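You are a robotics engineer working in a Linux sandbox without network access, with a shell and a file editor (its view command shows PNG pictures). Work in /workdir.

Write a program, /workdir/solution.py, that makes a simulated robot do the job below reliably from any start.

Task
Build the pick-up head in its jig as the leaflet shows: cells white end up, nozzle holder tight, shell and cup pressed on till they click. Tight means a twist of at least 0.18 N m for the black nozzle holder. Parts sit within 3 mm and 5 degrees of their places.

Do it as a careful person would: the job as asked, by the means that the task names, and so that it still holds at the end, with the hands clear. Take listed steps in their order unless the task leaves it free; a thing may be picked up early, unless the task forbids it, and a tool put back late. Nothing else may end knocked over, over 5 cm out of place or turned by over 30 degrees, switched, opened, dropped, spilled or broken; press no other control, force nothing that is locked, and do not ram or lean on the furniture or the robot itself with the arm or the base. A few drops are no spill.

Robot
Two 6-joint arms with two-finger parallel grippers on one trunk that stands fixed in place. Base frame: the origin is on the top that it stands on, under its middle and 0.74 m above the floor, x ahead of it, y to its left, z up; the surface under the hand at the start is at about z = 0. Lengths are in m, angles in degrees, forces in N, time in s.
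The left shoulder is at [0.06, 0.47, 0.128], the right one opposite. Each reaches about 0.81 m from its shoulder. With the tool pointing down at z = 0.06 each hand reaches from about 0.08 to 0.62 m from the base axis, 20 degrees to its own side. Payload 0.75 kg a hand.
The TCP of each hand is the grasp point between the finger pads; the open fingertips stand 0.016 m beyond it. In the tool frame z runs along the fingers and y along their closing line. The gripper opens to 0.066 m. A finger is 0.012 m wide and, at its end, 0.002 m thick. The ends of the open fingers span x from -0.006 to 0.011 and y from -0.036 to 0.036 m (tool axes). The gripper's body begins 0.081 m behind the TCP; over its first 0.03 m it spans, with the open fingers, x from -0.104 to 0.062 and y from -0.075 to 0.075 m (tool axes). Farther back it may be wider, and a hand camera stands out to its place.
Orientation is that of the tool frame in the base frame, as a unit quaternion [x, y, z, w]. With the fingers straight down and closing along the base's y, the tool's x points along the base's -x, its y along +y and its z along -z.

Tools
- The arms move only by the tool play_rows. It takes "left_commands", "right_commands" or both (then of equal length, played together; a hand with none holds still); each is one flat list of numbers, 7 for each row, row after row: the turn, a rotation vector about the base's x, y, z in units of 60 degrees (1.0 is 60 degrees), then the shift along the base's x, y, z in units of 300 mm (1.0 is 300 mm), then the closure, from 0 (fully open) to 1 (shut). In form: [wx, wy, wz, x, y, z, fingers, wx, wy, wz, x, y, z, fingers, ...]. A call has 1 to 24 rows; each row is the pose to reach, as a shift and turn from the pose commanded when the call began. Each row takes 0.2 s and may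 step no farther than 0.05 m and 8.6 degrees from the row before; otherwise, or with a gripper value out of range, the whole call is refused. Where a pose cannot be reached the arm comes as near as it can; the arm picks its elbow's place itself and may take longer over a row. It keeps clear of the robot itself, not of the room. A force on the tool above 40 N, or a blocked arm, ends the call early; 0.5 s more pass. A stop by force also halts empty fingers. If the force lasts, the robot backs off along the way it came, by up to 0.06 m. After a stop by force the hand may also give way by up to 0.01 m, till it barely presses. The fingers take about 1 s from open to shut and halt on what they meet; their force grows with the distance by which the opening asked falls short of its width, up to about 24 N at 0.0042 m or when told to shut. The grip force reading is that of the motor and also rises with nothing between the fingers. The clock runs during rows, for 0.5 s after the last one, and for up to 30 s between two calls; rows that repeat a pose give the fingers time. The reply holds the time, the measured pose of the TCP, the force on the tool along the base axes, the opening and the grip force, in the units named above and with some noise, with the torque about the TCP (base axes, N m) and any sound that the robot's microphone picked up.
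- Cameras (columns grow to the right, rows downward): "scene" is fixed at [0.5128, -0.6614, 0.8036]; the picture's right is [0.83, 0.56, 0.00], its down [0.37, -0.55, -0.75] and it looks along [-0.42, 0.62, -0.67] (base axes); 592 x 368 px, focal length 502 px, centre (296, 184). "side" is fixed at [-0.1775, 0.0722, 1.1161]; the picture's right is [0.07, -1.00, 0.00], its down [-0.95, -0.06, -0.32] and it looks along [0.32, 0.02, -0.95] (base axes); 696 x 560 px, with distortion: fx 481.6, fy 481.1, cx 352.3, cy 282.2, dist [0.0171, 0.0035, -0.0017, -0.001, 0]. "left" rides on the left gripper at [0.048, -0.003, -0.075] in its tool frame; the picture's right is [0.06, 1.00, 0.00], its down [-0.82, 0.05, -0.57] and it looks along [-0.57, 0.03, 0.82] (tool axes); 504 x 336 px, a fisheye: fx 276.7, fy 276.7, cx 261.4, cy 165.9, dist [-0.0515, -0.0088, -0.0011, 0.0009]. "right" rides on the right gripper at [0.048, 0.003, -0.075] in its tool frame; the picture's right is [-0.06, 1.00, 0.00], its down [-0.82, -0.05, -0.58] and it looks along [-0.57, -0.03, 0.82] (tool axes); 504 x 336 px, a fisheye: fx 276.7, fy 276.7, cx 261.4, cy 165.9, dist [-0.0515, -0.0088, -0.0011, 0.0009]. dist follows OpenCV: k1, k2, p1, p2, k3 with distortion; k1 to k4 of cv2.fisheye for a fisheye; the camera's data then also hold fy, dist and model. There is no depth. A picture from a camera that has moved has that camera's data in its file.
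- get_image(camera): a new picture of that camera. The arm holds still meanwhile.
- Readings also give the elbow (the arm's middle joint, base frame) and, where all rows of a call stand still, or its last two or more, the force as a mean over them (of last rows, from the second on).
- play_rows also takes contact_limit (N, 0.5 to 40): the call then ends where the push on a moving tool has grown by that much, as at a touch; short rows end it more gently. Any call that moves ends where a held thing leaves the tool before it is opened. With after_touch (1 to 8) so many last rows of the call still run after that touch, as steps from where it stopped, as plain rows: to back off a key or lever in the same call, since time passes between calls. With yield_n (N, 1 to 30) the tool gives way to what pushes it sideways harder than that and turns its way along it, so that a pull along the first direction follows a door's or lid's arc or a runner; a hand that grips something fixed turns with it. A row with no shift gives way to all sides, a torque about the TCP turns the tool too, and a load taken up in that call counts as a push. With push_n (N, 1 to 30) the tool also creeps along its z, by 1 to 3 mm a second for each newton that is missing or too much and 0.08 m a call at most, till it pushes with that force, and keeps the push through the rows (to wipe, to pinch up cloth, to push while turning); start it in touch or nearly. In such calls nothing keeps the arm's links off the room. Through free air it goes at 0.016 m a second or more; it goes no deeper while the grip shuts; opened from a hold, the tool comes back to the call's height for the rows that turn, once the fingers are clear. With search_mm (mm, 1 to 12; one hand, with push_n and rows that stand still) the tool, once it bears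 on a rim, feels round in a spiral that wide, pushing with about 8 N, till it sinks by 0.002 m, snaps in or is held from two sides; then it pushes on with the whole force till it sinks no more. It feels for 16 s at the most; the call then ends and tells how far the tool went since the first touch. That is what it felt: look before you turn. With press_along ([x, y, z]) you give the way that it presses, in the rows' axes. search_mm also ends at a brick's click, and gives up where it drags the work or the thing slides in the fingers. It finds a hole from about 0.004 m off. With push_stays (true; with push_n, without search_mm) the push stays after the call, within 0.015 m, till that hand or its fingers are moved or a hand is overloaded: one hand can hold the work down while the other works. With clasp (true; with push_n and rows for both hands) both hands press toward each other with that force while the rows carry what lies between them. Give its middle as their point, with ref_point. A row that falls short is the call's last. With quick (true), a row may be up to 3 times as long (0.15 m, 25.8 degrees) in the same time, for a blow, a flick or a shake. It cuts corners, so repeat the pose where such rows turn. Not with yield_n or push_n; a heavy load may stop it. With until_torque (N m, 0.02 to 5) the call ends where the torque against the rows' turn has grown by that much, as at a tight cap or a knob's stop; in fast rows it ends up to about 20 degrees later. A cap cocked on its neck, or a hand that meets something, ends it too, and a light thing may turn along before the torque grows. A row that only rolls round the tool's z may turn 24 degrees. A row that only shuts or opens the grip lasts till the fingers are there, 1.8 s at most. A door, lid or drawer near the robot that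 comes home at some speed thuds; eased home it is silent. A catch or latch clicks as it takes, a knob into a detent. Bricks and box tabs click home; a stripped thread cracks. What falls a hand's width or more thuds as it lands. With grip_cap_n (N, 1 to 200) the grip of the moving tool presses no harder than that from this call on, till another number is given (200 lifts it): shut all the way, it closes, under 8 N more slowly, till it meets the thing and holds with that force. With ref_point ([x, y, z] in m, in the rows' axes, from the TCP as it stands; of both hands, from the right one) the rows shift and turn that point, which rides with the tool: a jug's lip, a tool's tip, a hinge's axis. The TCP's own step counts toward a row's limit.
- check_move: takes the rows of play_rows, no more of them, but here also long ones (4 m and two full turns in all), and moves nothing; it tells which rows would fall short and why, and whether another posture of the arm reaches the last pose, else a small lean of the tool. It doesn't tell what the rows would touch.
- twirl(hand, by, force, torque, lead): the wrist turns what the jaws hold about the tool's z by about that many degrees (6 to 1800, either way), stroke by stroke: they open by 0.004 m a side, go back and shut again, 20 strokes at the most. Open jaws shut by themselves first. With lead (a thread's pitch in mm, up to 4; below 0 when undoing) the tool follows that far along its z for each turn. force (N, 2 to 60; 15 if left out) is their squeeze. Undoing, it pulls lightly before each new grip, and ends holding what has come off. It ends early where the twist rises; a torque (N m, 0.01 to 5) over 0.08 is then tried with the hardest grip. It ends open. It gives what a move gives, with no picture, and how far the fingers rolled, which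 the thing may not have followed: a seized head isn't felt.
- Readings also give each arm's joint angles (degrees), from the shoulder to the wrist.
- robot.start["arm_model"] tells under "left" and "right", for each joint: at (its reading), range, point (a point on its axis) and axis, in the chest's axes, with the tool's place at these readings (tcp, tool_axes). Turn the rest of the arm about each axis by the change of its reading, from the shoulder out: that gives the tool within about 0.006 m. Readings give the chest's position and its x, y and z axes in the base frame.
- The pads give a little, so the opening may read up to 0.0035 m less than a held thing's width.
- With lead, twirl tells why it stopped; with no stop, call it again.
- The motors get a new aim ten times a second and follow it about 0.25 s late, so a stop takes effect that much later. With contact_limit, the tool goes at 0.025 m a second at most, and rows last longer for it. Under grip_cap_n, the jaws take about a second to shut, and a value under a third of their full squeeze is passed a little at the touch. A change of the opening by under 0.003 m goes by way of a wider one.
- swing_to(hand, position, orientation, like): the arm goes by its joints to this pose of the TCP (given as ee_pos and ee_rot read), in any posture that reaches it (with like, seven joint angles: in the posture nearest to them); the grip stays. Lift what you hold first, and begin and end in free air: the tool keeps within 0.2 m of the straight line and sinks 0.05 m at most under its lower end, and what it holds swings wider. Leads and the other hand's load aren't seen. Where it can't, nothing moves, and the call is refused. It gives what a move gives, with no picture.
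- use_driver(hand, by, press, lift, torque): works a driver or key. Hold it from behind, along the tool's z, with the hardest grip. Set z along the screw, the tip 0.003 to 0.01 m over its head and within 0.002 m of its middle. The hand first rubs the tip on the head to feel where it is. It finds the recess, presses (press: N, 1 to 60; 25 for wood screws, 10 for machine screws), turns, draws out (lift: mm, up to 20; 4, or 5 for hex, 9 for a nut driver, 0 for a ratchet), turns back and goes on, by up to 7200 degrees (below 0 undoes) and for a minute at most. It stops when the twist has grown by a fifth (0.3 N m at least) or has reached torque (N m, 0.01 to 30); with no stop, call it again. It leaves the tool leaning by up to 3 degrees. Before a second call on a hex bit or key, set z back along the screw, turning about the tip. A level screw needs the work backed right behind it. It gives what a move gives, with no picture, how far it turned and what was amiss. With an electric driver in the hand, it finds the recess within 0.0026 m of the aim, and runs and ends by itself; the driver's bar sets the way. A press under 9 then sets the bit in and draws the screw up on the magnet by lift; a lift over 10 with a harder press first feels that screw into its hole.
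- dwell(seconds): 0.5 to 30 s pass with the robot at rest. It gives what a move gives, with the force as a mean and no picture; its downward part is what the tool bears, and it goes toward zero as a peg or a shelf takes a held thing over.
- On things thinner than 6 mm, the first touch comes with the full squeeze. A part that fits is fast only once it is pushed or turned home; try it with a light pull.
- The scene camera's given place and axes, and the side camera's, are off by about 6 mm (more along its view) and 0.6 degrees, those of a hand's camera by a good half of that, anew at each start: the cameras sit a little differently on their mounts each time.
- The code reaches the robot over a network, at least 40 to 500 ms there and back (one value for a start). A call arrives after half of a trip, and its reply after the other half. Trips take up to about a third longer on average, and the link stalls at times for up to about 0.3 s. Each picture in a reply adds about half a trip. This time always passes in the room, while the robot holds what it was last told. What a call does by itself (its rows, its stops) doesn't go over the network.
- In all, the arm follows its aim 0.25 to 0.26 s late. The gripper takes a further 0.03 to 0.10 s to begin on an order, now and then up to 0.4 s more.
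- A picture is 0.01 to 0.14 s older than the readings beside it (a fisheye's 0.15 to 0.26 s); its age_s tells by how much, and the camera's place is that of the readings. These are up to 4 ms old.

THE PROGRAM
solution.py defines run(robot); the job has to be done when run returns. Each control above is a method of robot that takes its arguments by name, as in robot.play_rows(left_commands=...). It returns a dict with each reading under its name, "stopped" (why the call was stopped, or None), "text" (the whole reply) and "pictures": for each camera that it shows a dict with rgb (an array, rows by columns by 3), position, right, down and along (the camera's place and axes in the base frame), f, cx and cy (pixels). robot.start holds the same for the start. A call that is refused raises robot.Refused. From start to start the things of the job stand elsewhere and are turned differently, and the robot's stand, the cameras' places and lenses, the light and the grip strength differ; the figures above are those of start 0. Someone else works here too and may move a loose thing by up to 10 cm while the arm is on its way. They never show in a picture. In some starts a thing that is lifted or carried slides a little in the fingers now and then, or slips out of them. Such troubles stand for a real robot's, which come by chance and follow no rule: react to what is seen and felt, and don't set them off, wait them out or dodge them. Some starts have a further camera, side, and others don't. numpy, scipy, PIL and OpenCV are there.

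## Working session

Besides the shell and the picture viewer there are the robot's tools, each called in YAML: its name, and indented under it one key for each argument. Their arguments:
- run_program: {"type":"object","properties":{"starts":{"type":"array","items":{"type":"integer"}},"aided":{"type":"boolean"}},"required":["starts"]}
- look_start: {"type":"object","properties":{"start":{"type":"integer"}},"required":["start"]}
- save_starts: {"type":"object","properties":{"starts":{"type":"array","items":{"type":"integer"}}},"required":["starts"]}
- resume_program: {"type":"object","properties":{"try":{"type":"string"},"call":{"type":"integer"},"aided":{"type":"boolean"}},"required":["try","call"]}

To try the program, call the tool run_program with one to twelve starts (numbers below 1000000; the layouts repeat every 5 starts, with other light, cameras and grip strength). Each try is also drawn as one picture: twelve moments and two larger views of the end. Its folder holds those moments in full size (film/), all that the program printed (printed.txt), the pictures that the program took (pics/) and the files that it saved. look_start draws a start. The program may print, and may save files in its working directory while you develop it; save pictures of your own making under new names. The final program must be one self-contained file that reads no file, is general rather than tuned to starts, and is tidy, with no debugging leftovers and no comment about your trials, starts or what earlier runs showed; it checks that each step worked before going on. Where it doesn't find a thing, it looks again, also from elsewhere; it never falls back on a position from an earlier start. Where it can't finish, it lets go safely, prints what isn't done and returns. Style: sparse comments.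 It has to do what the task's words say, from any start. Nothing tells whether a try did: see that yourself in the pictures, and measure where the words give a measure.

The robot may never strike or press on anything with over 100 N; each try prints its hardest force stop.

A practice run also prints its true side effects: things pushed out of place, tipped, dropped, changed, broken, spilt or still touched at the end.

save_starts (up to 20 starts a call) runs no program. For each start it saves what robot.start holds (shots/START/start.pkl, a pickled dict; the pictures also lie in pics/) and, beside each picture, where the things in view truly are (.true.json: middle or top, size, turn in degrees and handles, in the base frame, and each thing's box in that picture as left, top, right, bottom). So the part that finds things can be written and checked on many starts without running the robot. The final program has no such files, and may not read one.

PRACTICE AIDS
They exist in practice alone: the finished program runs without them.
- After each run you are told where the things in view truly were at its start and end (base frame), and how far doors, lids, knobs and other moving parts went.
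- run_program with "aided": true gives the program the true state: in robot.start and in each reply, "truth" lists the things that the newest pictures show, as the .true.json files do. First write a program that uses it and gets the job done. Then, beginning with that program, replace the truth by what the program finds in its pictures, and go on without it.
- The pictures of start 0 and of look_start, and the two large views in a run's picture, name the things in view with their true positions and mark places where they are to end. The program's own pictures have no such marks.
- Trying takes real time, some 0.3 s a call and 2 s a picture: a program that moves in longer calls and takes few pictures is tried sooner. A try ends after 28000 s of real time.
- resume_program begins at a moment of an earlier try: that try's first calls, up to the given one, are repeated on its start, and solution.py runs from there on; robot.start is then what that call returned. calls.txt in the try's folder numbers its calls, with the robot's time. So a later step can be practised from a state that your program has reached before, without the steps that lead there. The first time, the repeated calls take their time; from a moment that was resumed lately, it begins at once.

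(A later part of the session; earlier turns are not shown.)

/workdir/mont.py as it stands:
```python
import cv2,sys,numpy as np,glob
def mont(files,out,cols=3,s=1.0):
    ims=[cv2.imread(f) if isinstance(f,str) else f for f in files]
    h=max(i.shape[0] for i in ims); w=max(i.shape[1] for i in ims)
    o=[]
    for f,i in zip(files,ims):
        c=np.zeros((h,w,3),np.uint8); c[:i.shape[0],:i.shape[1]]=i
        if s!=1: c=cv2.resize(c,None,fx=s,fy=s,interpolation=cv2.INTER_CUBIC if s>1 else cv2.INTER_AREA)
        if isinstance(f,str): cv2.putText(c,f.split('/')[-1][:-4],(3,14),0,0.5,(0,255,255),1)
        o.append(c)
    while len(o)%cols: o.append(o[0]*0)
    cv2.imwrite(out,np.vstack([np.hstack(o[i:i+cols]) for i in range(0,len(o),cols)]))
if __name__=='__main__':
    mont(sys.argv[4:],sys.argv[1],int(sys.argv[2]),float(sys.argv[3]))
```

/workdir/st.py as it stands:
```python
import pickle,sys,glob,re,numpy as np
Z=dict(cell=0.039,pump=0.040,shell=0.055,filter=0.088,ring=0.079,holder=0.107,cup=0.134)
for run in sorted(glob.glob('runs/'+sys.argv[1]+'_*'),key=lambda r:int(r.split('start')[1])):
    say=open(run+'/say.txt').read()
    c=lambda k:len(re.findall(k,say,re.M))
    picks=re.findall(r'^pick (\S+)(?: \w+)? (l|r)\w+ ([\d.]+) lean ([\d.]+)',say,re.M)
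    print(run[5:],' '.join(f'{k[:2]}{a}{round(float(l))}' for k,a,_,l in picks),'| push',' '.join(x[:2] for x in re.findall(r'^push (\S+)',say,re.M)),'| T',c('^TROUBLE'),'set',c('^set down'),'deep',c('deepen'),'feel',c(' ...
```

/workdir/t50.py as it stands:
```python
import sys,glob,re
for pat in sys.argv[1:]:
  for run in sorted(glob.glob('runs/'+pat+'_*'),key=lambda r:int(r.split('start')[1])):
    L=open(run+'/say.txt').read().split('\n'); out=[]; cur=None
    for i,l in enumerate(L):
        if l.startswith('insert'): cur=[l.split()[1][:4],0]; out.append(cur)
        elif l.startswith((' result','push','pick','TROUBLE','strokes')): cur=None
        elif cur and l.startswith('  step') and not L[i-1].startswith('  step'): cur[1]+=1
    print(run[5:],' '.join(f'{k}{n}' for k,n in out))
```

run_program:
  starts: [140,142,143,144,145,148,149,153]

```text
start 140: the program ran to its end; ended at 1220 s after 647 calls; force stops 0; side effects: none; picture: runs/058_start140/film.png
truly, at the start (base frame, m): purple cell middle [0.015, 0.256, 0.029], turned 103.0 degrees; purple cell middle [0.026, 0.212, 0.029], turned 103.0 degrees; small air pump middle [0.036, 0.168, 0.03], turned 103.0 degrees; yellow filter middle [0.046, 0.124, 0.016], turned 103.0 degrees; green seal ring middle [0.171, -0.023, 0.015], turned 82.0 degrees; white shell middle [0.164, 0.212, 0.035], turned -95.0 degrees; black nozzle holder middle [0.117, -0.131, 0.026], turned 128.0 degrees; red suction cup middle [0.211, -0.146, 0.009], turned 115.0 degrees; leaflet middle [0.439, -0.53, 0.133], turned -90.0 degrees; white sample box right lid wing middle [0.201, -0.499, 0.002], turned to 0.0 degrees (shut 90.0, open 0.0); white sample box right back ear middle [0.212, -0.6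, 0.002], turned to 0.0 degrees (shut 90.0, open 0.0); white sample box right side middle [0.212, -0.702, 0.002], turned to -0.0 degrees (shut 90.0, open 0.0); white sample box lid middle [0.1, -0.502, 0.002], turned to -0.0 degrees (shut 90.0, open 0.0); white sample box lid flap middle [0.1, -0.41, 0.002], turned to 0.0 degrees (shut 90.0, open 0.0); white sample box back wall middle [0.1, -0.599, 0.002], turned to -0.0 degrees (shut 90.0, open 0.0); white sample box middle [0.1, -0.702, 0.002], turned 0.0 degrees
truly, at the end (base frame, m): purple cell middle [0.15, 0.08, 0.039], turned 126.0 degrees; purple cell middle [0.15, 0.099, 0.039], turned 121.0 degrees; small air pump middle [0.131, 0.09, 0.04], turned 158.0 degrees; yellow filter middle [0.14, 0.089, 0.088], turned 116.0 degrees; green seal ring middle [0.14, 0.09, 0.079], turned 86.0 degrees; white shell middle [0.14, 0.09, 0.055], turned -90.0 degrees; black nozzle holder middle [0.14, 0.09, 0.107], turned 120.0 degrees; red suction cup middle [0.14, 0.09, 0.134], turned 131.0 degrees; leaflet middle [0.439, -0.53, 0.133], turned -90.0 degrees; white sample box right lid wing middle [0.201, -0.499, 0.002], turned to 0.0 degrees (shut 90.0, open 0.0); white sample box lid flap middle [0.1, -0.41, 0.002], turned to 0.0 degrees (shut 90.0, open 0.0); white sample box lid middle [0.1, -0.502, 0.002], turned to -0.0 degrees (shut 90.0, open 0.0); white sample box right back ear middle [0.212, -0.6, 0.002], turned to 0.0 degrees (shut 90.0, open 0.0); white sample box back wall middle [0.1, -0.599, 0.002], turned to -0.0 degrees (shut 90.0, open 0.0); leaflet middle [0.425, -0.046, 0.133], turned -83.0 degrees; parts block middle [0.031, 0.191, 0.007], turned -77.0 degrees
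truly, parts that move: white sample box right lid wing turns from 90 (shut) to 0 (open) degrees: 0 at the start, 0 to 0 on the way, 0 at the end; white sample box right back ear turns from 90 (shut) to 0 (open) degrees: 0 at the start, 0 to 0 on the way, 0 at the end; white sample box right side turns from 90 (shut) to 0 (open) degrees: -0 at the start, -0 to -0 on the way, -0 at the end; white sample box lid turns from 90 (shut) to 0 (open) degrees: -0 at the start, -0 to -0 on the way, -0 at the end; white sample box lid flap turns from 90 (shut) to 0 (open) degrees: 0 at the start, 0 to 0 on the way, 0 at the end; white sample box back wall turns from 90 (shut) to 0 (open) degrees: -0 at the start, -0 to -0 on the way, -0 at the end; white sample box left back ear turns from 90 (shut) to 0 (open) degrees: 0 at the start, 0 to 0 on the way, 0 at the end
The pick-up head is built.

start 142: the program ran to its end; ended at 1129 s after 728 calls; force stops 0; side effects: none; picture: runs/058_start142/film.png
truly, at the start (base frame, m): purple cell middle [0.003, 0.338, 0.029], turned 93.0 degrees; purple cell middle [0.005, 0.293, 0.029], turned 93.0 degrees; small air pump middle [0.007, 0.248, 0.03], turned 93.0 degrees; yellow filter middle [0.009, 0.203, 0.016], turned 93.0 degrees; green seal ring middle [0.033, -0.097, 0.015], turned 63.0 degrees; white shell middle [0.104, 0.336, 0.035], turned -98.0 degrees; black nozzle holder middle [0.173, 0.001, 0.026], turned 103.0 degrees; red suction cup middle [0.131, -0.231, 0.009], turned 115.0 degrees; leaflet middle [0.439, -0.53, 0.133], turned -90.0 degrees; white sample box right lid wing middle [0.201, -0.499, 0.002], turned to 0.0 degrees (shut 90.0, open 0.0); white sample box right back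 ear middle [0.212, -0.6, 0.002], turned to 0.0 degrees (shut 90.0, open 0.0); white sample box right side middle [0.212, -0.702, 0.002], turned to -0.0 degrees (shut 90.0, open 0.0); white sample box lid middle [0.1, -0.502, 0.002], turned to -0.0 degrees (shut 90.0, open 0.0); leaflet middle [0.369, 0.106, 0.133], turned -92.0 degrees; white sample box back wall middle [0.1, -0.599, 0.002], turned to -0.0 degrees (shut 90.0, open 0.0); white sample box middle [0.1, -0.702, 0.002], turned 0.0 degrees
truly, at the end (base frame, m): purple cell middle [0.15, 0.081, 0.039], turned 148.0 degrees; purple cell middle [0.15, 0.099, 0.039], turned 121.0 degrees; small air pump middle [0.131, 0.09, 0.04], turned 169.0 degrees; yellow filter middle [0.14, 0.09, 0.088], turned 117.0 degrees; green seal ring middle [0.141, 0.089, 0.079], turned -28.0 degrees; white shell middle [0.14, 0.09, 0.055], turned -91.0 degrees; black nozzle holder middle [0.14, 0.09, 0.107], turned 93.0 degrees; red suction cup middle [0.14, 0.09, 0.134], turned 103.0 degrees; leaflet middle [0.439, -0.53, 0.133], turned -90.0 degrees; white sample box right lid wing middle [0.201, -0.499, 0.002], turned to 0.0 degrees (shut 90.0, open 0.0); white sample box lid flap middle [0.1, -0.41, 0.002], turned to 0.0 degrees (shut 90.0, open 0.0); leaflet middle [0.369, 0.106, 0.133], turned -92.0 degrees; white sample box lid middle [0.1, -0.502, 0.002], turned to -0.0 degrees (shut 90.0, open 0.0); white sample box right back ear middle [0.212, -0.6, 0.002], turned to 0.0 degrees (shut 90.0, open 0.0); parts block middle [0.006, 0.271, 0.007], turned -87.0 degrees; white sample box back wall middle [0.1, -0.599, 0.002], turned to -0.0 degrees (shut 90.0, open 0.0)
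truly, parts that move: white sample box right lid wing turns from 90 (shut) to 0 (open) degrees: 0 at the start, 0 to 0 on the way, 0 at the end; white sample box right back ear turns from 90 (shut) to 0 (open) degrees: 0 at the start, 0 to 0 on the way, 0 at the end; white sample box right side turns from 90 (shut) to 0 (open) degrees: -0 at the start, -0 to -0 on the way, -0 at the end; white sample box lid turns from 90 (shut) to 0 (open) degrees: -0 at the start, -0 to -0 on the way, -0 at the end; white sample box back wall turns from 90 (shut) to 0 (open) degrees: -0 at the start, -0 to -0 on the way, -0 at the end; white sample box lid flap turns from 90 (shut) to 0 (open) degrees: 0 at the start, 0 to 0 on the way, 0 at the end
The pick-up head is built.

start 143: the program ran to its end; ended at 1162 s after 793 calls; force stops 0; side effects: none; picture: runs/058_start143/film.png
truly, at the start (base frame, m): purple cell middle [0.009, 0.309, 0.029], turned 102.0 degrees; purple cell middle [0.018, 0.265, 0.029], turned 102.0 degrees; small air pump middle [0.027, 0.221, 0.03], turned 102.0 degrees; yellow filter middle [0.036, 0.177, 0.016], turned 102.0 degrees; green seal ring middle [0.027, -0.118, 0.015], turned 68.0 degrees; white shell middle [0.248, 0.142, 0.035], turned -74.0 degrees; black nozzle holder middle [0.144, -0.174, 0.026], turned 117.0 degrees; red suction cup middle [0.189, -0.29, 0.009], turned 115.0 degrees; leaflet middle [0.389, -0.58, 0.133], turned -90.0 degrees; leaflet middle [0.392, 0.15, 0.133], turned -89.0 degrees; white sample box right lid wing middle [0.151, -0.549, 0.002], turned to 0.0 degrees (shut 90.0, open 0.0); white sample box right back ear middle [0.162, -0.65, 0.002], turned to 0.0 degrees (shut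 90.0, open 0.0); white sample box lid middle [0.05, -0.552, 0.002], turned to -0.0 degrees (shut 90.0, open 0.0); parts block middle [0.023, 0.243, 0.007], turned -78.0 degrees; white sample box back wall middle [0.05, -0.649, 0.002], turned to -0.0 degrees (shut 90.0, open 0.0)
truly, at the end (base frame, m): purple cell middle [0.1, 0.031, 0.039], turned -34.0 degrees; purple cell middle [0.101, 0.049, 0.039], turned 101.0 degrees; small air pump middle [0.081, 0.04, 0.04], turned 152.0 degrees; yellow filter middle [0.09, 0.04, 0.088], turned 126.0 degrees; green seal ring middle [0.09, 0.04, 0.079], turned 62.0 degrees; white shell middle [0.09, 0.04, 0.055], turned -90.0 degrees; black nozzle holder middle [0.09, 0.04, 0.107], turned 120.0 degrees; red suction cup middle [0.09, 0.04, 0.134], turned 146.0 degrees; leaflet middle [0.389, -0.58, 0.133], turned -90.0 degrees; leaflet middle [0.392, 0.15, 0.133], turned -89.0 degrees; white sample box right lid wing middle [0.151, -0.549, 0.002], turned to 0.0 degrees (shut 90.0, open 0.0); white sample box lid middle [0.05, -0.552, 0.002], turned to -0.0 degrees (shut 90.0, open 0.0); white sample box right back ear middle [0.162, -0.65, 0.002], turned to 0.0 degrees (shut 90.0, open 0.0); parts block middle [0.023, 0.238, 0.007], turned -78.0 degrees; white sample box back wall middle [0.05, -0.649, 0.002], turned to -0.0 degrees (shut 90.0, open 0.0)
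truly, parts that move: white sample box right lid wing turns from 90 (shut) to 0 (open) degrees: 0 at the start, 0 to 0 on the way, 0 at the end; white sample box right back ear turns from 90 (shut) to 0 (open) degrees: 0 at the start, 0 to 0 on the way, 0 at the end; white sample box lid turns from 90 (shut) to 0 (open) degrees: -0 at the start, -0 to -0 on the way, -0 at the end; white sample box back wall turns from 90 (shut) to 0 (open) degrees: -0 at the start, -0 to -0 on the way, -0 at the end; white sample box right side turns from 90 (shut) to 0 (open) degrees: -0 at the start, -0 to -0 on the way, -0 at the end; white sample box left lid wing turns from 90 (shut) to 0 (open) degrees: 0 at the start, 0 to 0 on the way, 0 at the end
The pick-up head is built.

start 144: the program ran to its end; ended at 1310 s after 815 calls; force stops 0; side effects: none; picture: runs/058_start144/film.png
truly, at the start (base frame, m): purple cell middle [0.104, -0.301, 0.029], turned -119.0 degrees; purple cell middle [0.126, -0.261, 0.029], turned -119.0 degrees; small air pump middle [0.148, -0.222, 0.03], turned -119.0 degrees; yellow filter middle [0.17, -0.183, 0.016], turned -119.0 degrees; green seal ring middle [0.055, 0.095, 0.015], turned -58.0 degrees; white shell middle [0.018, -0.308, 0.035], turned 97.0 degrees; black nozzle holder middle [0.098, -0.034, 0.026], turned -129.0 degrees; red suction cup middle [-0.036, 0.131, 0.009], turned -98.0 degrees; white sample box left lid wing middle [0.152, 0.449, 0.002], turned to 0.0 degrees (shut 90.0, open 0.0); white sample box left back ear middle [0.162, 0.55, 0.002], turned to 0.0 degrees (shut 90.0, open 0.0); white sample box left side middle [0.162, 0.652, 0.002], turned to 0.0 degrees (shut 90.0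, open 0.0); parts block middle [0.137, -0.242, 0.007], turned 61.0 degrees; white sample box lid middle [0.05, 0.452, 0.002], turned to -0.0 degrees (shut 90.0, open 0.0); white sample box lid flap middle [0.05, 0.36, 0.002], turned to 0.0 degrees (shut 90.0, open 0.0); white sample box left front ear middle [0.162, 0.754, 0.002], turned to -0.0 degrees (shut 90.0, open 0.0)
truly, at the end (base frame, m): purple cell middle [0.0, -0.13, 0.039], turned 56.0 degrees; purple cell middle [0.0, -0.149, 0.039], turned -69.0 degrees; small air pump middle [0.019, -0.14, 0.04], turned -81.0 degrees; yellow filter middle [0.01, -0.14, 0.088], turned -101.0 degrees; green seal ring middle [0.011, -0.139, 0.079], turned -50.0 degrees; white shell middle [0.01, -0.14, 0.055], turned 89.0 degrees; black nozzle holder middle [0.01, -0.14, 0.107], turned -108.0 degrees; red suction cup middle [0.01, -0.14, 0.134], turned -52.0 degrees; white sample box left lid wing middle [0.152, 0.449, 0.002], turned to 0.0 degrees (shut 90.0, open 0.0); parts block middle [0.138, -0.241, 0.007], turned 61.0 degrees; white sample box left back ear middle [0.162, 0.55, 0.002], turned to 0.0 degrees (shut 90.0, open 0.0); white sample box lid flap middle [0.05, 0.36, 0.002], turned to 0.0 degrees (shut 90.0, open 0.0); white sample box lid middle [0.05, 0.452, 0.002], turned to -0.0 degrees (shut 90.0, open 0.0); white sample box back wall middle [0.05, 0.549, 0.002], turned to -0.0 degrees (shut 90.0, open 0.0); white sample box left side middle [0.162, 0.652, 0.002], turned to 0.0 degrees (shut 90.0, open 0.0); white sample box right lid wing middle [-0.051, 0.449, 0.002], turned to 0.0 degrees (shut 90.0, open 0.0)
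truly, parts that move: white sample box left lid wing turns from 90 (shut) to 0 (open) degrees: 0 at the start, 0 to 0 on the way, 0 at the end; white sample box left back ear turns from 90 (shut) to 0 (open) degrees: 0 at the start, 0 to 0 on the way, 0 at the end; white sample box left side turns from 90 (shut) to 0 (open) degrees: 0 at the start, 0 to 0 on the way, 0 at the end; white sample box lid turns from 90 (shut) to 0 (open) degrees: -0 at the start, -0 to -0 on the way, -0 at the end; white sample box lid flap turns from 90 (shut) to 0 (open) degrees: 0 at the start, 0 to 0 on the way, 0 at the end; white sample box left front ear turns from 90 (shut) to 0 (open) degrees: -0 at the start, -0 to -0 on the way, -0 at the end; white sample box right lid wing turns from 90 (shut) to 0 (open) degrees: 0 at the start, 0 to 0 on the way, 0 at the end; white sample box back wall turns from 90 (shut) to 0 (open) degrees: -0 at the start, -0 to -0 on the way, -0 at the end
The pick-up head is built.

start 145: the program ran to its end; ended at 1107 s after 672 calls; force stops 0; side effects: none; picture: runs/058_start145/film.png
truly, at the start (base frame, m): purple cell middle [0.015, 0.256, 0.029], turned 103.0 degrees; purple cell middle [0.026, 0.212, 0.029], turned 103.0 degrees; small air pump middle [0.036, 0.168, 0.03], turned 103.0 degrees; yellow filter middle [0.046, 0.124, 0.016], turned 103.0 degrees; green seal ring middle [0.171, -0.023, 0.015], turned 82.0 degrees; white shell middle [0.164, 0.212, 0.035], turned -95.0 degrees; black nozzle holder middle [0.117, -0.131, 0.026], turned 128.0 degrees; red suction cup middle [0.211, -0.146, 0.009], turned 115.0 degrees; leaflet middle [0.439, -0.53, 0.133], turned -90.0 degrees; white sample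 box right lid wing middle [0.201, -0.499, 0.002], turned to 0.0 degrees (shut 90.0, open 0.0); white sample box right back ear middle [0.212, -0.6, 0.002], turned to 0.0 degrees (shut 90.0, open 0.0); white sample box right side middle [0.212, -0.702, 0.002], turned to -0.0 degrees (shut 90.0, open 0.0); white sample box lid middle [0.1, -0.502, 0.002], turned to -0.0 degrees (shut 90.0, open 0.0); white sample box lid flap middle [0.1, -0.41, 0.002], turned to 0.0 degrees (shut 90.0, open 0.0); white sample box back wall middle [0.1, -0.599, 0.002], turned to -0.0 degrees (shut 90.0, open 0.0); white sample box middle [0.1, -0.702, 0.002], turned 0.0 degrees
truly, at the end (base frame, m): purple cell middle [0.15, 0.08, 0.039], turned 122.0 degrees; purple cell middle [0.15, 0.099, 0.039], turned 121.0 degrees; small air pump middle [0.13, 0.09, 0.04], turned 170.0 degrees; yellow filter middle [0.14, 0.09, 0.088], turned 108.0 degrees; green seal ring middle [0.141, 0.09, 0.079], turned 84.0 degrees; white shell middle [0.14, 0.09, 0.055], turned -92.0 degrees; black nozzle holder middle [0.14, 0.09, 0.107], turned 118.0 degrees; red suction cup middle [0.14, 0.09, 0.134], turned 131.0 degrees; leaflet middle [0.439, -0.53, 0.133], turned -90.0 degrees; white sample box right lid wing middle [0.201, -0.499, 0.002], turned to 0.0 degrees (shut 90.0, open 0.0); white sample box lid flap middle [0.1, -0.41, 0.002], turned to 0.0 degrees (shut 90.0, open 0.0); white sample box lid middle [0.1, -0.502, 0.002], turned to -0.0 degrees (shut 90.0, open 0.0); white sample box right back ear middle [0.212, -0.6, 0.002], turned to 0.0 degrees (shut 90.0, open 0.0); white sample box back wall middle [0.1, -0.599, 0.002], turned to -0.0 degrees (shut 90.0, open 0.0); parts block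 middle [0.031, 0.192, 0.007], turned -77.0 degrees; leaflet middle [0.425, -0.046, 0.133], turned -83.0 degrees
truly, parts that move: white sample box right lid wing turns from 90 (shut) to 0 (open) degrees: 0 at the start, 0 to 0 on the way, 0 at the end; white sample box right back ear turns from 90 (shut) to 0 (open) degrees: 0 at the start, 0 to 0 on the way, 0 at the end; white sample box right side turns from 90 (shut) to 0 (open) degrees: -0 at the start, -0 to -0 on the way, -0 at the end; white sample box lid turns from 90 (shut) to 0 (open) degrees: -0 at the start, -0 to -0 on the way, -0 at the end; white sample box lid flap turns from 90 (shut) to 0 (open) degrees: 0 at the start, 0 to 0 on the way, 0 at the end; white sample box back wall turns from 90 (shut) to 0 (open) degrees: -0 at the start, -0 to -0 on the way, -0 at the end
The pick-up head is built.

start 148: the program ran to its end; ended at 1291 s after 915 calls; force stops 0; side effects: none; picture: runs/058_start148/film.png
truly, at the start (base frame, m): purple cell middle [0.009, 0.309, 0.029], turned 102.0 degrees; purple cell middle [0.018, 0.265, 0.029], turned 102.0 degrees; small air pump middle [0.027, 0.221, 0.03], turned 102.0 degrees; yellow filter middle [0.036, 0.177, 0.016], turned 102.0 degrees; green seal ring middle [0.027, -0.118, 0.015], turned 68.0 degrees; white shell middle [0.248, 0.142, 0.035], turned -74.0 degrees; black nozzle holder middle [0.144, -0.174, 0.026], turned 117.0 degrees; red suction cup middle [0.189, -0.29, 0.009], turned 115.0 degrees; leaflet middle [0.392, 0.15, 0.133], turned -89.0 degrees; leaflet middle [0.389, -0.58, 0.133], turned -90.0 degrees; white sample box right lid wing middle [0.151, -0.549, 0.002], turned to 0.0 degrees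 (shut 90.0, open 0.0); parts block middle [0.023, 0.243, 0.007], turned -78.0 degrees; white sample box right back ear middle [0.162, -0.65, 0.002], turned to 0.0 degrees (shut 90.0, open 0.0); white sample box lid middle [0.05, -0.552, 0.002], turned to -0.0 degrees (shut 90.0, open 0.0); grey end plate middle [0.09, 0.04, 0.018], turned -90.0 degrees; white sample box back wall middle [0.05, -0.649, 0.002], turned to -0.0 degrees (shut 90.0, open 0.0)
truly, at the end (base frame, m): purple cell middle [0.1, 0.031, 0.039], turned -80.0 degrees; purple cell middle [0.1, 0.049, 0.039], turned 143.0 degrees; small air pump middle [0.081, 0.04, 0.04], turned 158.0 degrees; yellow filter middle [0.09, 0.04, 0.088], turned 148.0 degrees; green seal ring middle [0.09, 0.039, 0.079], turned 57.0 degrees; white shell middle [0.09, 0.04, 0.055], turned -90.0 degrees; black nozzle holder middle [0.09, 0.04, 0.107], turned 120.0 degrees; red suction cup middle [0.09, 0.04, 0.134], turned 137.0 degrees; leaflet middle [0.389, -0.58, 0.133], turned -90.0 degrees; leaflet middle [0.392, 0.15, 0.133], turned -89.0 degrees; white sample box right lid wing middle [0.151, -0.549, 0.002], turned to 0.0 degrees (shut 90.0, open 0.0); white sample box lid middle [0.05, -0.552, 0.002], turned to -0.0 degrees (shut 90.0, open 0.0); white sample box right back ear middle [0.162, -0.65, 0.002], turned to 0.0 degrees (shut 90.0, open 0.0); parts block middle [0.023, 0.238, 0.007], turned -78.0 degrees; white sample box back wall middle [0.05, -0.649, 0.002], turned to -0.0 degrees (shut 90.0, open 0.0)
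truly, parts that move: white sample box right lid wing turns from 90 (shut) to 0 (open) degrees: 0 at the start, 0 to 0 on the way, 0 at the end; white sample box right back ear turns from 90 (shut) to 0 (open) degrees: 0 at the start, 0 to 0 on the way, 0 at the end; white sample box lid turns from 90 (shut) to 0 (open) degrees: -0 at the start, -0 to -0 on the way, -0 at the end; white sample box back wall turns from 90 (shut) to 0 (open) degrees: -0 at the start, -0 to -0 on the way, -0 at the end; white sample box right side turns from 90 (shut) to 0 (open) degrees: -0 at the start, -0 to -0 on the way, -0 at the end; white sample box left lid wing turns from 90 (shut) to 0 (open) degrees: 0 at the start, 0 to 0 on the way, 0 at the end
The pick-up head is built.

start 149: the program ran to its end; ended at 1348 s after 917 calls; force stops 0; side effects: none; picture: runs/058_start149/film.png
truly, at the start (base frame, m): purple cell middle [0.104, -0.301, 0.029], turned -119.0 degrees; purple cell middle [0.126, -0.261, 0.029], turned -119.0 degrees; small air pump middle [0.148, -0.222, 0.03], turned -119.0 degrees; yellow filter middle [0.17, -0.183, 0.016], turned -119.0 degrees; green seal ring middle [0.055, 0.095, 0.015], turned -58.0 degrees; white shell middle [0.018, -0.308, 0.035], turned 97.0 degrees; black nozzle holder middle [0.098, -0.034, 0.026], turned -129.0 degrees; red suction cup middle [-0.036, 0.131, 0.009], turned -98.0 degrees; white sample box left lid wing middle [0.152, 0.449, 0.002], turned to 0.0 degrees (shut 90.0, open 0.0); white sample box left back ear middle [0.162, 0.55, 0.002], turned to 0.0 degrees (shut 90.0, open 0.0); white sample box left side middle [0.162, 0.652, 0.002], turned to 0.0 degrees (shut 90.0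, open 0.0); parts block middle [0.137, -0.242, 0.007], turned 61.0 degrees; white sample box lid middle [0.05, 0.452, 0.002], turned to -0.0 degrees (shut 90.0, open 0.0)
truly, at the end (base frame, m): purple cell middle [0.0, -0.149, 0.039], turned -68.0 degrees; small air pump middle [0.019, -0.14, 0.04], turned -81.0 degrees; yellow filter middle [0.01, -0.14, 0.088], turned -76.0 degrees; green seal ring middle [0.01, -0.14, 0.079], turned -51.0 degrees; white shell middle [0.01, -0.14, 0.055], turned 90.0 degrees; black nozzle holder middle [0.01, -0.14, 0.107], turned -94.0 degrees; red suction cup middle [0.01, -0.14, 0.134], turned -56.0 degrees; white sample box left lid wing middle [0.152, 0.449, 0.002], turned to 0.0 degrees (shut 90.0, open 0.0); parts block middle [0.139, -0.239, 0.007], turned 61.0 degrees; white sample box left back ear middle [0.162, 0.55, 0.002], turned to 0.0 degrees (shut 90.0, open 0.0); white sample box lid flap middle [0.05, 0.36, 0.002], turned to 0.0 degrees (shut 90.0, open 0.0); white sample box lid middle [0.05, 0.452, 0.002], turned to -0.0 degrees (shut 90.0, open 0.0); white sample box back wall middle [0.05, 0.549, 0.002], turned to -0.0 degrees (shut 90.0, open 0.0); white sample box left side middle [0.162, 0.652, 0.002], turned to 0.0 degrees (shut 90.0, open 0.0); white sample box right lid wing middle [-0.051, 0.449, 0.002], turned to 0.0 degrees (shut 90.0, open 0.0); grey end plate middle [0.01, -0.14, 0.018], turned 90.0 degrees
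truly, parts that move: white sample box left lid wing turns from 90 (shut) to 0 (open) degrees: 0 at the start, 0 to 0 on the way, 0 at the end; white sample box left back ear turns from 90 (shut) to 0 (open) degrees: 0 at the start, 0 to 0 on the way, 0 at the end; white sample box left side turns from 90 (shut) to 0 (open) degrees: 0 at the start, 0 to 0 on the way, 0 at the end; white sample box lid turns from 90 (shut) to 0 (open) degrees: -0 at the start, -0 to -0 on the way, -0 at the end; white sample box back wall turns from 90 (shut) to 0 (open) degrees: -0 at the start, -0 to -0 on the way, -0 at the end; white sample box lid flap turns from 90 (shut) to 0 (open) degrees: 0 at the start, 0 to 0 on the way, 0 at the end; white sample box right lid wing turns from 90 (shut) to 0 (open) degrees: 0 at the start, 0 to 0 on the way, 0 at the end
The pick-up head is built.

start 153: the program ran to its end; ended at 1162 s after 718 calls; force stops 0; side effects: none; picture: runs/058_start153/film.png
truly, at the start (base frame, m): purple cell middle [0.009, 0.309, 0.029], turned 102.0 degrees; purple cell middle [0.018, 0.265, 0.029], turned 102.0 degrees; small air pump middle [0.027, 0.221, 0.03], turned 102.0 degrees; yellow filter middle [0.036, 0.177, 0.016], turned 102.0 degrees; green seal ring middle [0.027, -0.118, 0.015], turned 68.0 degrees; white shell middle [0.248, 0.142, 0.035], turned -74.0 degrees; black nozzle holder middle [0.144, -0.174, 0.026], turned 117.0 degrees; red suction cup middle [0.189, -0.29, 0.009], turned 115.0 degrees; leaflet middle [0.389, -0.58, 0.133], turned -90.0 degrees; leaflet middle [0.392, 0.15, 0.133], turned -89.0 degrees; white sample box right lid wing middle [0.151, -0.549, 0.002], turned to 0.0 degrees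 (shut 90.0, open 0.0); white sample box right back ear middle [0.162, -0.65, 0.002], turned to 0.0 degrees (shut 90.0, open 0.0); white sample box lid middle [0.05, -0.552, 0.002], turned to -0.0 degrees (shut 90.0, open 0.0); parts block middle [0.023, 0.243, 0.007], turned -78.0 degrees; white sample box back wall middle [0.05, -0.649, 0.002], turned to -0.0 degrees (shut 90.0, open 0.0)
truly, at the end (base frame, m): purple cell middle [0.1, 0.03, 0.039], turned -80.0 degrees; purple cell middle [0.1, 0.049, 0.039], turned 141.0 degrees; small air pump middle [0.081, 0.04, 0.04], turned 168.0 degrees; yellow filter middle [0.09, 0.04, 0.088], turned 120.0 degrees; green seal ring middle [0.09, 0.04, 0.079], turned 59.0 degrees; white shell middle [0.09, 0.04, 0.055], turned -91.0 degrees; black nozzle holder middle [0.09, 0.04, 0.107], turned 116.0 degrees; red suction cup middle [0.09, 0.04, 0.134], turned 145.0 degrees; leaflet middle [0.389, -0.58, 0.133], turned -90.0 degrees; leaflet middle [0.392, 0.15, 0.133], turned -89.0 degrees; white sample box right lid wing middle [0.151, -0.549, 0.002], turned to 0.0 degrees (shut 90.0, open 0.0); white sample box lid middle [0.05, -0.552, 0.002], turned to -0.0 degrees (shut 90.0, open 0.0); white sample box right back ear middle [0.162, -0.65, 0.002], turned to 0.0 degrees (shut 90.0, open 0.0); parts block middle [0.023, 0.24, 0.007], turned -78.0 degrees; white sample box back wall middle [0.05, -0.649, 0.002], turned to -0.0 degrees (shut 90.0, open 0.0)
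truly, parts that move: white sample box right lid wing turns from 90 (shut) to 0 (open) degrees: 0 at the start, 0 to 0 on the way, 0 at the end; white sample box right back ear turns from 90 (shut) to 0 (open) degrees: 0 at the start, 0 to 0 on the way, 0 at the end; white sample box lid turns from 90 (shut) to 0 (open) degrees: -0 at the start, -0 to -0 on the way, -0 at the end; white sample box back wall turns from 90 (shut) to 0 (open) degrees: -0 at the start, -0 to -0 on the way, -0 at the end; white sample box right side turns from 90 (shut) to 0 (open) degrees: -0 at the start, -0 to -0 on the way, -0 at the end; white sample box left lid wing turns from 90 (shut) to 0 (open) degrees: 0 at the start, 0 to 0 on the way, 0 at the end
The pick-up head is built.
```

```bash
cd /workdir; python3 st.py 058; python3 t50.py 058; grep -n "pick\|insert\|result\|checkpoint\|TROUBLE\|MISSED\|push\|set down" runs/058_start149/say.txt | cut -c1-130 | head -24; grep -n "look" runs/058_start149/say.txt | sed -n 16,32p | cut -c1-170
```

```text
058_start140 cel0 cel0 pul0 shl0 fil0 sel0 nor12 cur12 | push cu | T 0 set 0 deep 0 feel 1 enter 6 pop 0 ring ['17.22']
058_start142 cel0 cel36 pul0 shl28 fil0 ser0 nol0 cur12 | push se cu | T 0 set 0 deep 0 feel 1 enter 6 pop 10 ring ['17.65']
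058_start143 cel12 cel20 pul0 shl0 fil0 ser0 nor0 cur0 | push se se cu | T 0 set 0 deep 0 feel 2 enter 7 pop 0 ring ['18.43']
058_start144 cer0 cer0 pur0 shr6 fir0 ser0 nor0 cul28 | push cu | T 0 set 0 deep 0 feel 1 enter 7 pop 11 ring ['18.29']
058_start145 cel0 cel12 pul0 shl0 fil0 sel0 nor12 cur12 | push cu | T 0 set 0 deep 0 feel 0 enter 7 pop 9 ring ['16.67']
058_start148 cel12 cel20 pul0 shl6 fil0 ser0 nor0 cur0 cur0 | push cu | T 0 set 0 deep 0 feel 1 enter 8 pop 0 ring ['18.21']
058_start149 cer0 cer0 pur0 shr6 fir0 ser0 nor0 cul28 | push se cu | T 0 set 0 deep 0 feel 0 enter 8 pop 0 ring ['17.35']
058_start153 cel12 cel20 pul0 shl6 fil0 ser0 nor0 cur0 | push cu | T 0 set 0 deep 0 feel 0 enter 7 pop 0 ring ['17.15']
058_start140 cell1 cell1 pump2 shel1 filt1 seal1 nozz1 cup1
058_start142 cell1 cell1 pump2 shel1 filt2 seal1 nozz1 cup1
058_start143 cell1 cell1 pump1 shel2 filt1 seal1 nozz1 cup1
058_start144 cell1 cell1 pump1 shel1 filt1 seal1 nozz1 cup1
058_start145 cell1 cell1 pump2 shel1 filt1 seal1 nozz1 cup1
058_start148 cell1 cell1 pump2 shel1 filt1 seal1 nozz1 cup1
058_start149 cell1 cell1 pump3 shel1 filt1 seal1 nozz1 cup1
058_start153 cell1 cell1 pump1 shel1 filt1 seal1 nozz1 cup1
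28: result [-0.2   0.08  0.02 -0.   -0.   -0.01] []
29:== checkpoint 0 call 34 t None
30:pick cell right 0.02 lean 0.0 yaw 80.00369545393441
49:insert cell 0.02
77: result [-0.   -0.31  1.17  0.43  0.32  0.  ] []
78:== checkpoint 1 call 79 t None
79:pick cell right 0.94 lean 0.0 yaw 99.95585413124759
101:insert cell 0.94
128: result [ 0.32  0.35  2.33 -0.66  0.72 -0.  ] []
129:== checkpoint 2 call 126 t None
130:pick pump right 1.17 lean 0.0 yaw 129.9841327292772
149:insert pump 1.93
221: result [ 0.2  -0.14  1.18  0.21  0.35 -0.  ] []
222:== checkpoint 3 call 211 t None
223:pick shell right 0.53 lean 6.000000000000026 yaw 96.23778033701582
243:insert shell 0.0
268: result [ 0.17 -0.23  1.03  0.26  0.15  0.13] []
269:== checkpoint 4 call 254 t None
270:pick filter right 1.1 lean 0.0 yaw 99.78223502288262
295:insert filter 0.93
327: result [-0.21 -0.37 -0.99  0.37 -0.19 -0.  ] []
328:== checkpoint 5 call 308 t None
329:pick seal ring right 0.13 lean 0.0 yaw 29.194860921304667
359:insert seal ring 0.02
104: look26 c103 [-0.15  0.04 -0.11  0.01  0.05 -0.03] cell:0.82 jig:0.85 rack:0.97 end :0.66 shel:0.75 filt:0.86 held [ 1.41 -0.09 41.87] [0.86 0.18]
105: look27 c105 [ 0.14  0.25 -0.31 -0.03  0.03 -0.02] cell:0.84 jig:0.93 rack:1.00 end :0.80 shel:1.00 filt:0.79 held [ 1.39 -0.07 41.74] [0.98 0.17]
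110: look28 c108 [ 0.12 -0.15 -0.06 -0.05 -0.12 -0.01] cell:0.83 jig:0.92 rack:0.97 end :0.94 shel:0.49 filt:0.85 held [ 1.44 -0.07 41.63] [1.01 0.18]
126: look29 c126 [-1.1   0.26 -0.11 -0.12  0.23  0.06] jig:0.78 rack:0.98 end :0.62 cell:0.88 pump:0.87 
132: look30 c128 [-0.3   0.82  0.21  0.11  0.27  0.04] rack:0.96 jig:0.88 shel:0.83 end :0.61 nozz:1.00 pump:0.80 filt:0.81 cell:0.90 
134: look31 c130 [ 0.26  0.28 -0.14 -0.03  0.08 -0.01] rack:0.98 jig:0.92 shel:0.00 end :0.94 nozz:0.95 pump:0.82 filt:0.85 cell:0.82 
139: look32 c134 [-0.05 -0.22 -0.17 -0.01 -0.01 -0.01] rack:0.92 jig:0.88 shel:0.00 end :0.80 pump:0.84 nozz:1.00 
148: look33 c142 [-0.06 -0.   -0.05  0.03 -0.01  0.03] pump:0.73 rack:0.97 jig:0.91 shel:0.00 filt:0.83 held [ 2.53  0.1  44.81] [-0.06 -0.03]
151: look34 c144 [ 0.08 -0.3   0.31 -0.05  0.01 -0.07] pump:0.64 jig:0.89 end :0.64 shel:0.90 nozz:0.91 seal:0.74 cell:0.73 held [ 2.56  0.09 44.74] [-0.07  0.01]
152: look35 c146 [-0.01  0.16  0.11  0.03  0.05  0.02] pump:0.64 jig:0.84 end :0.66 shel:0.92 nozz:0.88 seal:0.71 cell:0.50 held [ 2.62  0.11 44.67] [-0.1  -0.01]
153: look36 c148 [ 0.05  0.04 -0.31 -0.06  0.07  0.04] pump:0.76 jig:0.85 end :0.85 shel:0.91 nozz:0.76 seal:0.85 held [ 2.56  0.03 44.51] [0.15 0.13]
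157: look37 c151 [-0.07 -0.13 -0.16 -0.01  0.01  0.01] pump:0.78 jig:0.87 end :0.82 shel:0.00 nozz:0.90 seal:0.81 cell:0.91 held [ 2.48 -0.05 44.41] [0.35 0.24]
180: look38 c172 [ 0.02 -0.16 -0.07  0.08 -0.02  0.01] pump:0.78 jig:0.89 end :0.93 shel:0.00 nozz:0.82 seal:0.68 cell:0.69 held [ 2.54 -0.16 44.16] [0.48 0.35]
201: look39 c191 [-0.01 -0.29  0.09 -0.05  0.05 -0.07] pump:0.76 jig:0.89 end :0.98 shel:0.00 nozz:0.90 seal:0.74 held [ 2.52 -0.23 44.04] [0.6  0.45]
219: look40 c211 [-0.19 -0.18  0.07  0.08 -0.22 -0.02] rack:0.81 jig:0.88 end :0.49 shel:0.87 nozz:0.89 cell:0.75 cell:0.78 
225: look41 c213 [0.7  1.27 0.55 0.2  0.35 0.17] rack:0.98 jig:0.87 shel:0.82 end :0.00 nozz:0.80 pump:0.67 cell:0.86 cell:0.56 
227: look42 c215 [-0.11 -0.18  0.23  0.07  0.07  0.05] rack:0.96 jig:0.85 shel:0.80 end :0.00 nozz:0.97 pump:0.64 cell:0.78 cell:0.00 
```

```bash
cd /workdir && P=runs/058_start149; python3 mont.py v/a.png 3 0.55 $P/o025.jpg $P/o028.jpg $P/o029.jpg $P/o037.jpg $P/o040.jpg $P/o043.jpg; grep -n "pick\|insert\|result\|checkpoint\|TROUBLE\|MISSED\|push\|set down" runs/058_start148/say.txt | cut -c1-130 | tail -12; for s in 142 144 145; do grep "tighten" runs/058_start$s/say.txt | cut -c1-130 | tail -14; done
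```

```text
366:pick nozzle holder right 0.0 lean 0.0 yaw 78.80981334127671
385:insert nozzle holder 0.0
401: result [-0.01  0.13  4.12 -0.01 -0.01 -0.  ] []
402:== checkpoint screw call 379 t None
639: result [ 0.44 -0.32  1.68  0.31  0.64  0.  ] []
640:== checkpoint 7 call 828 t None
641:pick cup right 0.14 lean 0.0 yaw 99.9970352159304
647:pick cup right 0.13 lean 0.0 yaw 110.05618975775091
673:insert cup 0.24
705: result [-0.02  0.16  0.16 -2.49 -1.12  0.  ] []
706:push cup 0.3684869492754517 right -65.0841976205923 overhang 0.0006034350886537765 0.0005014749122187329
731: result [ 0.02 -0.04  0.03 -0.48  1.38  0.  ] []
  tighten 77.05466056569563 0.102 0.051 [-0.6  -0.26 20.15] [-0.1 -2.9  8.6] ['pop', 'snap']
  tighten 75.76101699745038 0.121 0.111 [-0.61 -0.17 20.13] [-0.1  0.3  7.2] ['pop', 'snap']
  tighten 74.78271390306139 0.178 0.149 [-0.67 -0.09 20.1 ] [-0.2 -3.1  9.5] ['pop', 'snap']
  tighten 73.06383871895285 0.154 0.166 [-0.65  0.08 20.1 ] [ 0.  -1.9  6.2] ['pop', 'snap']
  tighten 72.61817343094236 0.195 0.175 [-0.78  0.12 20.08] [-0.4  0.   8.1] ['pop', 'snap']
  tighten 71.31032197935738 0.227 0.211 [-0.76  0.2  20.1 ] [-0.3 -0.4  8.7] ['pop', 'snap']
  tighten 69.77842711425785 0.207 0.217 [-0.75  0.3  20.12] [-1.1  0.9  5.3] ['pop', 'snap']
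  tighten 68.7975956568578 0.222 0.217 [-0.73  0.38 20.04] [ 0.4 -1.   8.8] ['pop', 'snap']
  tighten 67.2529957746663 0.194 0.222 [-0.66  0.3  20.  ] [-0.2  0.3  8.8] ['pop', 'snap']
  tighten 66.14669564189093 0.218 0.249 [-0.67  0.31 19.9 ] [-0.8  0.3  9.4] ['pop', 'snap']
  tighten -37.542432331411774 0.045 0.023 [-0.72  0.66 19.9 ] [0.  0.  7.1] ['pop', 'snap']
  tighten -38.85152608699939 0.098 0.072 [-0.72  0.66 19.9 ] [0.1 0.4 7.4] ['pop', 'snap']
  tighten -40.13968748434681 0.113 0.105 [-0.81  0.57 19.9 ] [1.  2.2 8.7] ['pop', 'snap']
  tighten -41.30702483341562 0.115 0.114 [-0.79  0.58 19.91] [0.2 0.4 6.8] ['pop', 'snap']
  tighten -42.534146985245734 0.132 0.124 [-0.89  0.58 19.91] [0.6 1.6 7.1] ['pop', 'snap']
  tighten -43.942970780115544 0.165 0.148 [-0.87  0.59 19.93] [-0.1  0.1  7.7] ['pop', 'snap']
  tighten -45.21770272912409 0.184 0.175 [-0.97  0.6  19.93] [0.2 0.6 6.6] ['pop', 'snap']
  tighten -46.44368371225519 0.195 0.189 [-1.06  0.6  20.03] [1.8 0.4 5.6] ['pop', 'snap']
  tighten -47.30523162601349 0.210 0.233 [-0.89  0.48 19.91] [0.7 1.9 6.7] ['pop', 'snap']
  tighten -48.35622489797557 0.233 0.233 [-0.88  0.49 19.91] [0.6 2.  6.1] ['pop', 'snap']
  tighten -49.651601271398036 0.220 0.267 [-0.89  0.58 19.91] [0.1 2.7 7.5] ['pop', 'snap']
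  tighten -89.9021878499795 0.108 0.054 [ 0.58 -0.38 24.18] [0.2 1.4 5.9] ['pop']
  tighten -91.34747090853806 0.121 0.114 [ 1.44  0.08 24.23] [ 0.9 -0.8  7.8] ['pop', 'snap']
  tighten -92.38234146475794 0.165 0.143 [ 1.64  0.08 24.22] [-0.4  2.8  5.2] ['pop', 'snap']
  tighten -93.49063997969782 0.167 0.166 [ 1.64 -0.02 23.91] [0.2 2.6 5.4] ['pop', 'snap']
  tighten -94.5070937698301 0.176 0.172 [ 1.73 -0.11 23.9 ] [-0.1  2.8  5.4] ['pop', 'snap']
  tighten -96.34315440409681 0.176 0.176 [ 2.26 -0.13 23.61] [ 0.8 -2.1  8. ] ['pop', 'snap']
  tighten -97.49342677634475 0.182 0.213 [ 2.46 -0.13 23.51] [0.6 1.3 5.8] ['pop', 'snap']
  tighten -98.40615603937864 0.232 0.213 [ 2.65 -0.03 23.49] [0.6 1.5 5.6] ['pop', 'snap']
  tighten -99.64726278702636 0.228 0.248 [ 2.84 -0.13 23.37] [0.3 0.5 5.1] ['pop', 'snap']
```

View /workdir/v/a.png

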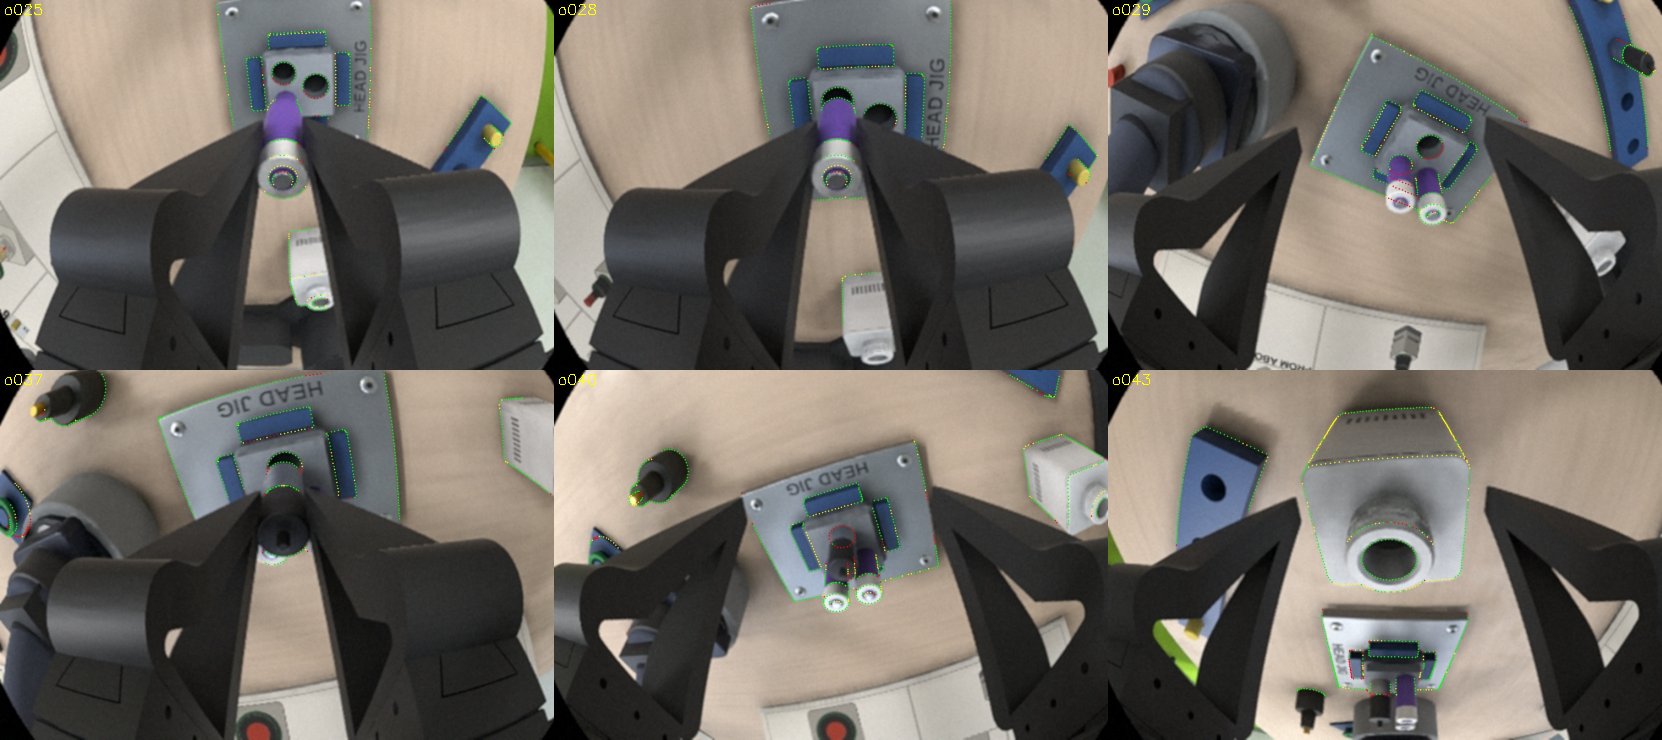

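```bash
cd /workdir && for b in 049 052 053; do python3 st.py $b | sed 's/ .*pop/ pop/; s/ ring.*//' | tr '\n' ';'; echo; done; sed -n '/def screw_down/,/def fasten/p' src/h_job.py | grep -n "say" ; for s in 142 144 145; do echo == $s; grep -n "strokes" runs/058_start$s/say.txt; grep -n -B7 -A1 "heard.*pop" runs/058_start$s/say.txt | sed 's/None |//; s/  */ /g; s/\(\.[0-9][0-9]\)[0-9]\{4,\}/\1/g' | cut -c1-210; done
```

```text
049_start100 pop 0;049_start101 pop 0;049_start102 pop 0;049_start103 pop 0;049_start104 pop 0;049_start105 pop 0;049_start106 pop 0;049_start107 pop 0;049_start108 pop 0;049_start109 pop 0;
052_start110 pop 0;052_start111 pop 0;052_start112 pop 0;052_start113 pop 0;052_start114 pop 0;052_start115 pop 0;052_start116 pop 11;052_start117 pop 0;052_start118 pop 0;052_start119 pop 0;
053_start118 pop 18;053_start120 pop 0;053_start121 pop 0;053_start122 pop 0;053_start123 pop 0;053_start124 pop 14;053_start125 pop 14;053_start126 pop 17;053_start127 pop 0;053_start128 pop 0;053_start129 pop 0;
37:            say(' roll', arm.q[5] / DEG, gap(arm.pose, self.holder.pose)[:3] / MM, arm.force, arm.reply[arm.name + '_wrist_torque'][2], arm.opening, tail(arm.reply))
53:            say('  tighten', arm.q[5] / DEG, '%.3f' % twists[-1], '%.3f' % reached, gap(arm.pose, self.holder.pose)[:3] / MM, arm.force, arm.heard)
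== 142
441:strokes -0.3630573499551003 left 180.0
428- sink [-0.73 0.02 -0.03 0.15 -0.07 -0.14] [0.1 0.2 1.2]
429- step [-0.7 0.08 3.97] [0.1 0.2 1.2] 
430- step [-0.79 -0.02 3.07] [ 1.3 -0.1 2. ] 
431- step [-0.97 0.22 1.61] [-0.1 -1.1 2.9] 
432- step [-0.53 0.21 0.81] [ 0.1 -0.6 2.8] 
433- step [-0.4 -0.29 -1.08] [-0.6 -1.9 2. ] 
434- step [-0.39 -0.4 -1.78] [ 0. -0.8 2.9] 
435: step [ 0.29 -0.62 -3.28] [ 0.6 -1.5 8.5] heard: pop
436- route 1 [0.3] 3
== 144
379:strokes -0.10114381228553206 right 59.99999999999999
366- sink [ 0.15 -1.02 -2.71 -0.12 0.04 -0.31] [ 0.1 -1.7 -0.9]
367- sink [ 0.05 -0.82 -3.31 -0.12 0.04 -0.3 ] [-0.1 0. 0.1]
368- step [ 0.03 -0.86 0.69] [-0.1 0. 0.1] 
369- step [-0.12 0.11 0.35] [ 0. -0.9 1.3] 
370- step [-0.09 0.57 -0.06] [0.4 0.7 2.9] 
371- step [-0.12 0.51 -0.98] [0.5 0.8 2.1] 
372- step [-0.15 0.45 -1.7 ] [-0.2 0.8 2.5] 
373: step [ 0.48 0.86 -2.99] [-1.2 -0.2 6. ] heard: pop
374- route 1 [0.3] 3
== 145
402:strokes -0.25588470548683706 left 180.0
389- step [0.58 0.07 3.42] [1. 3.5 2.5] 
390- step [0.58 0.17 3.12] [1.1 2.8 1.4] 
391- step [ 0.37 -0.19 1.02] [0.9 1.9 1.9] 
392- step [0.44 0.05 0.51] [0.5 3.2 2.5] 
393- step [ 0.44 0.35 -0.29] [0.5 2. 3.1] 
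394- step [-0.29 -0.08 -2.88] [-0.1 2.8 1.1] 
395- step [-0.39 0.02 -3.28] [0.4 3.3 5.1] 
396: step [-0.21 0.21 -3.79] [-0.2 6.3 8.9] heard: pop
397- route 1 [0.3] 4
```

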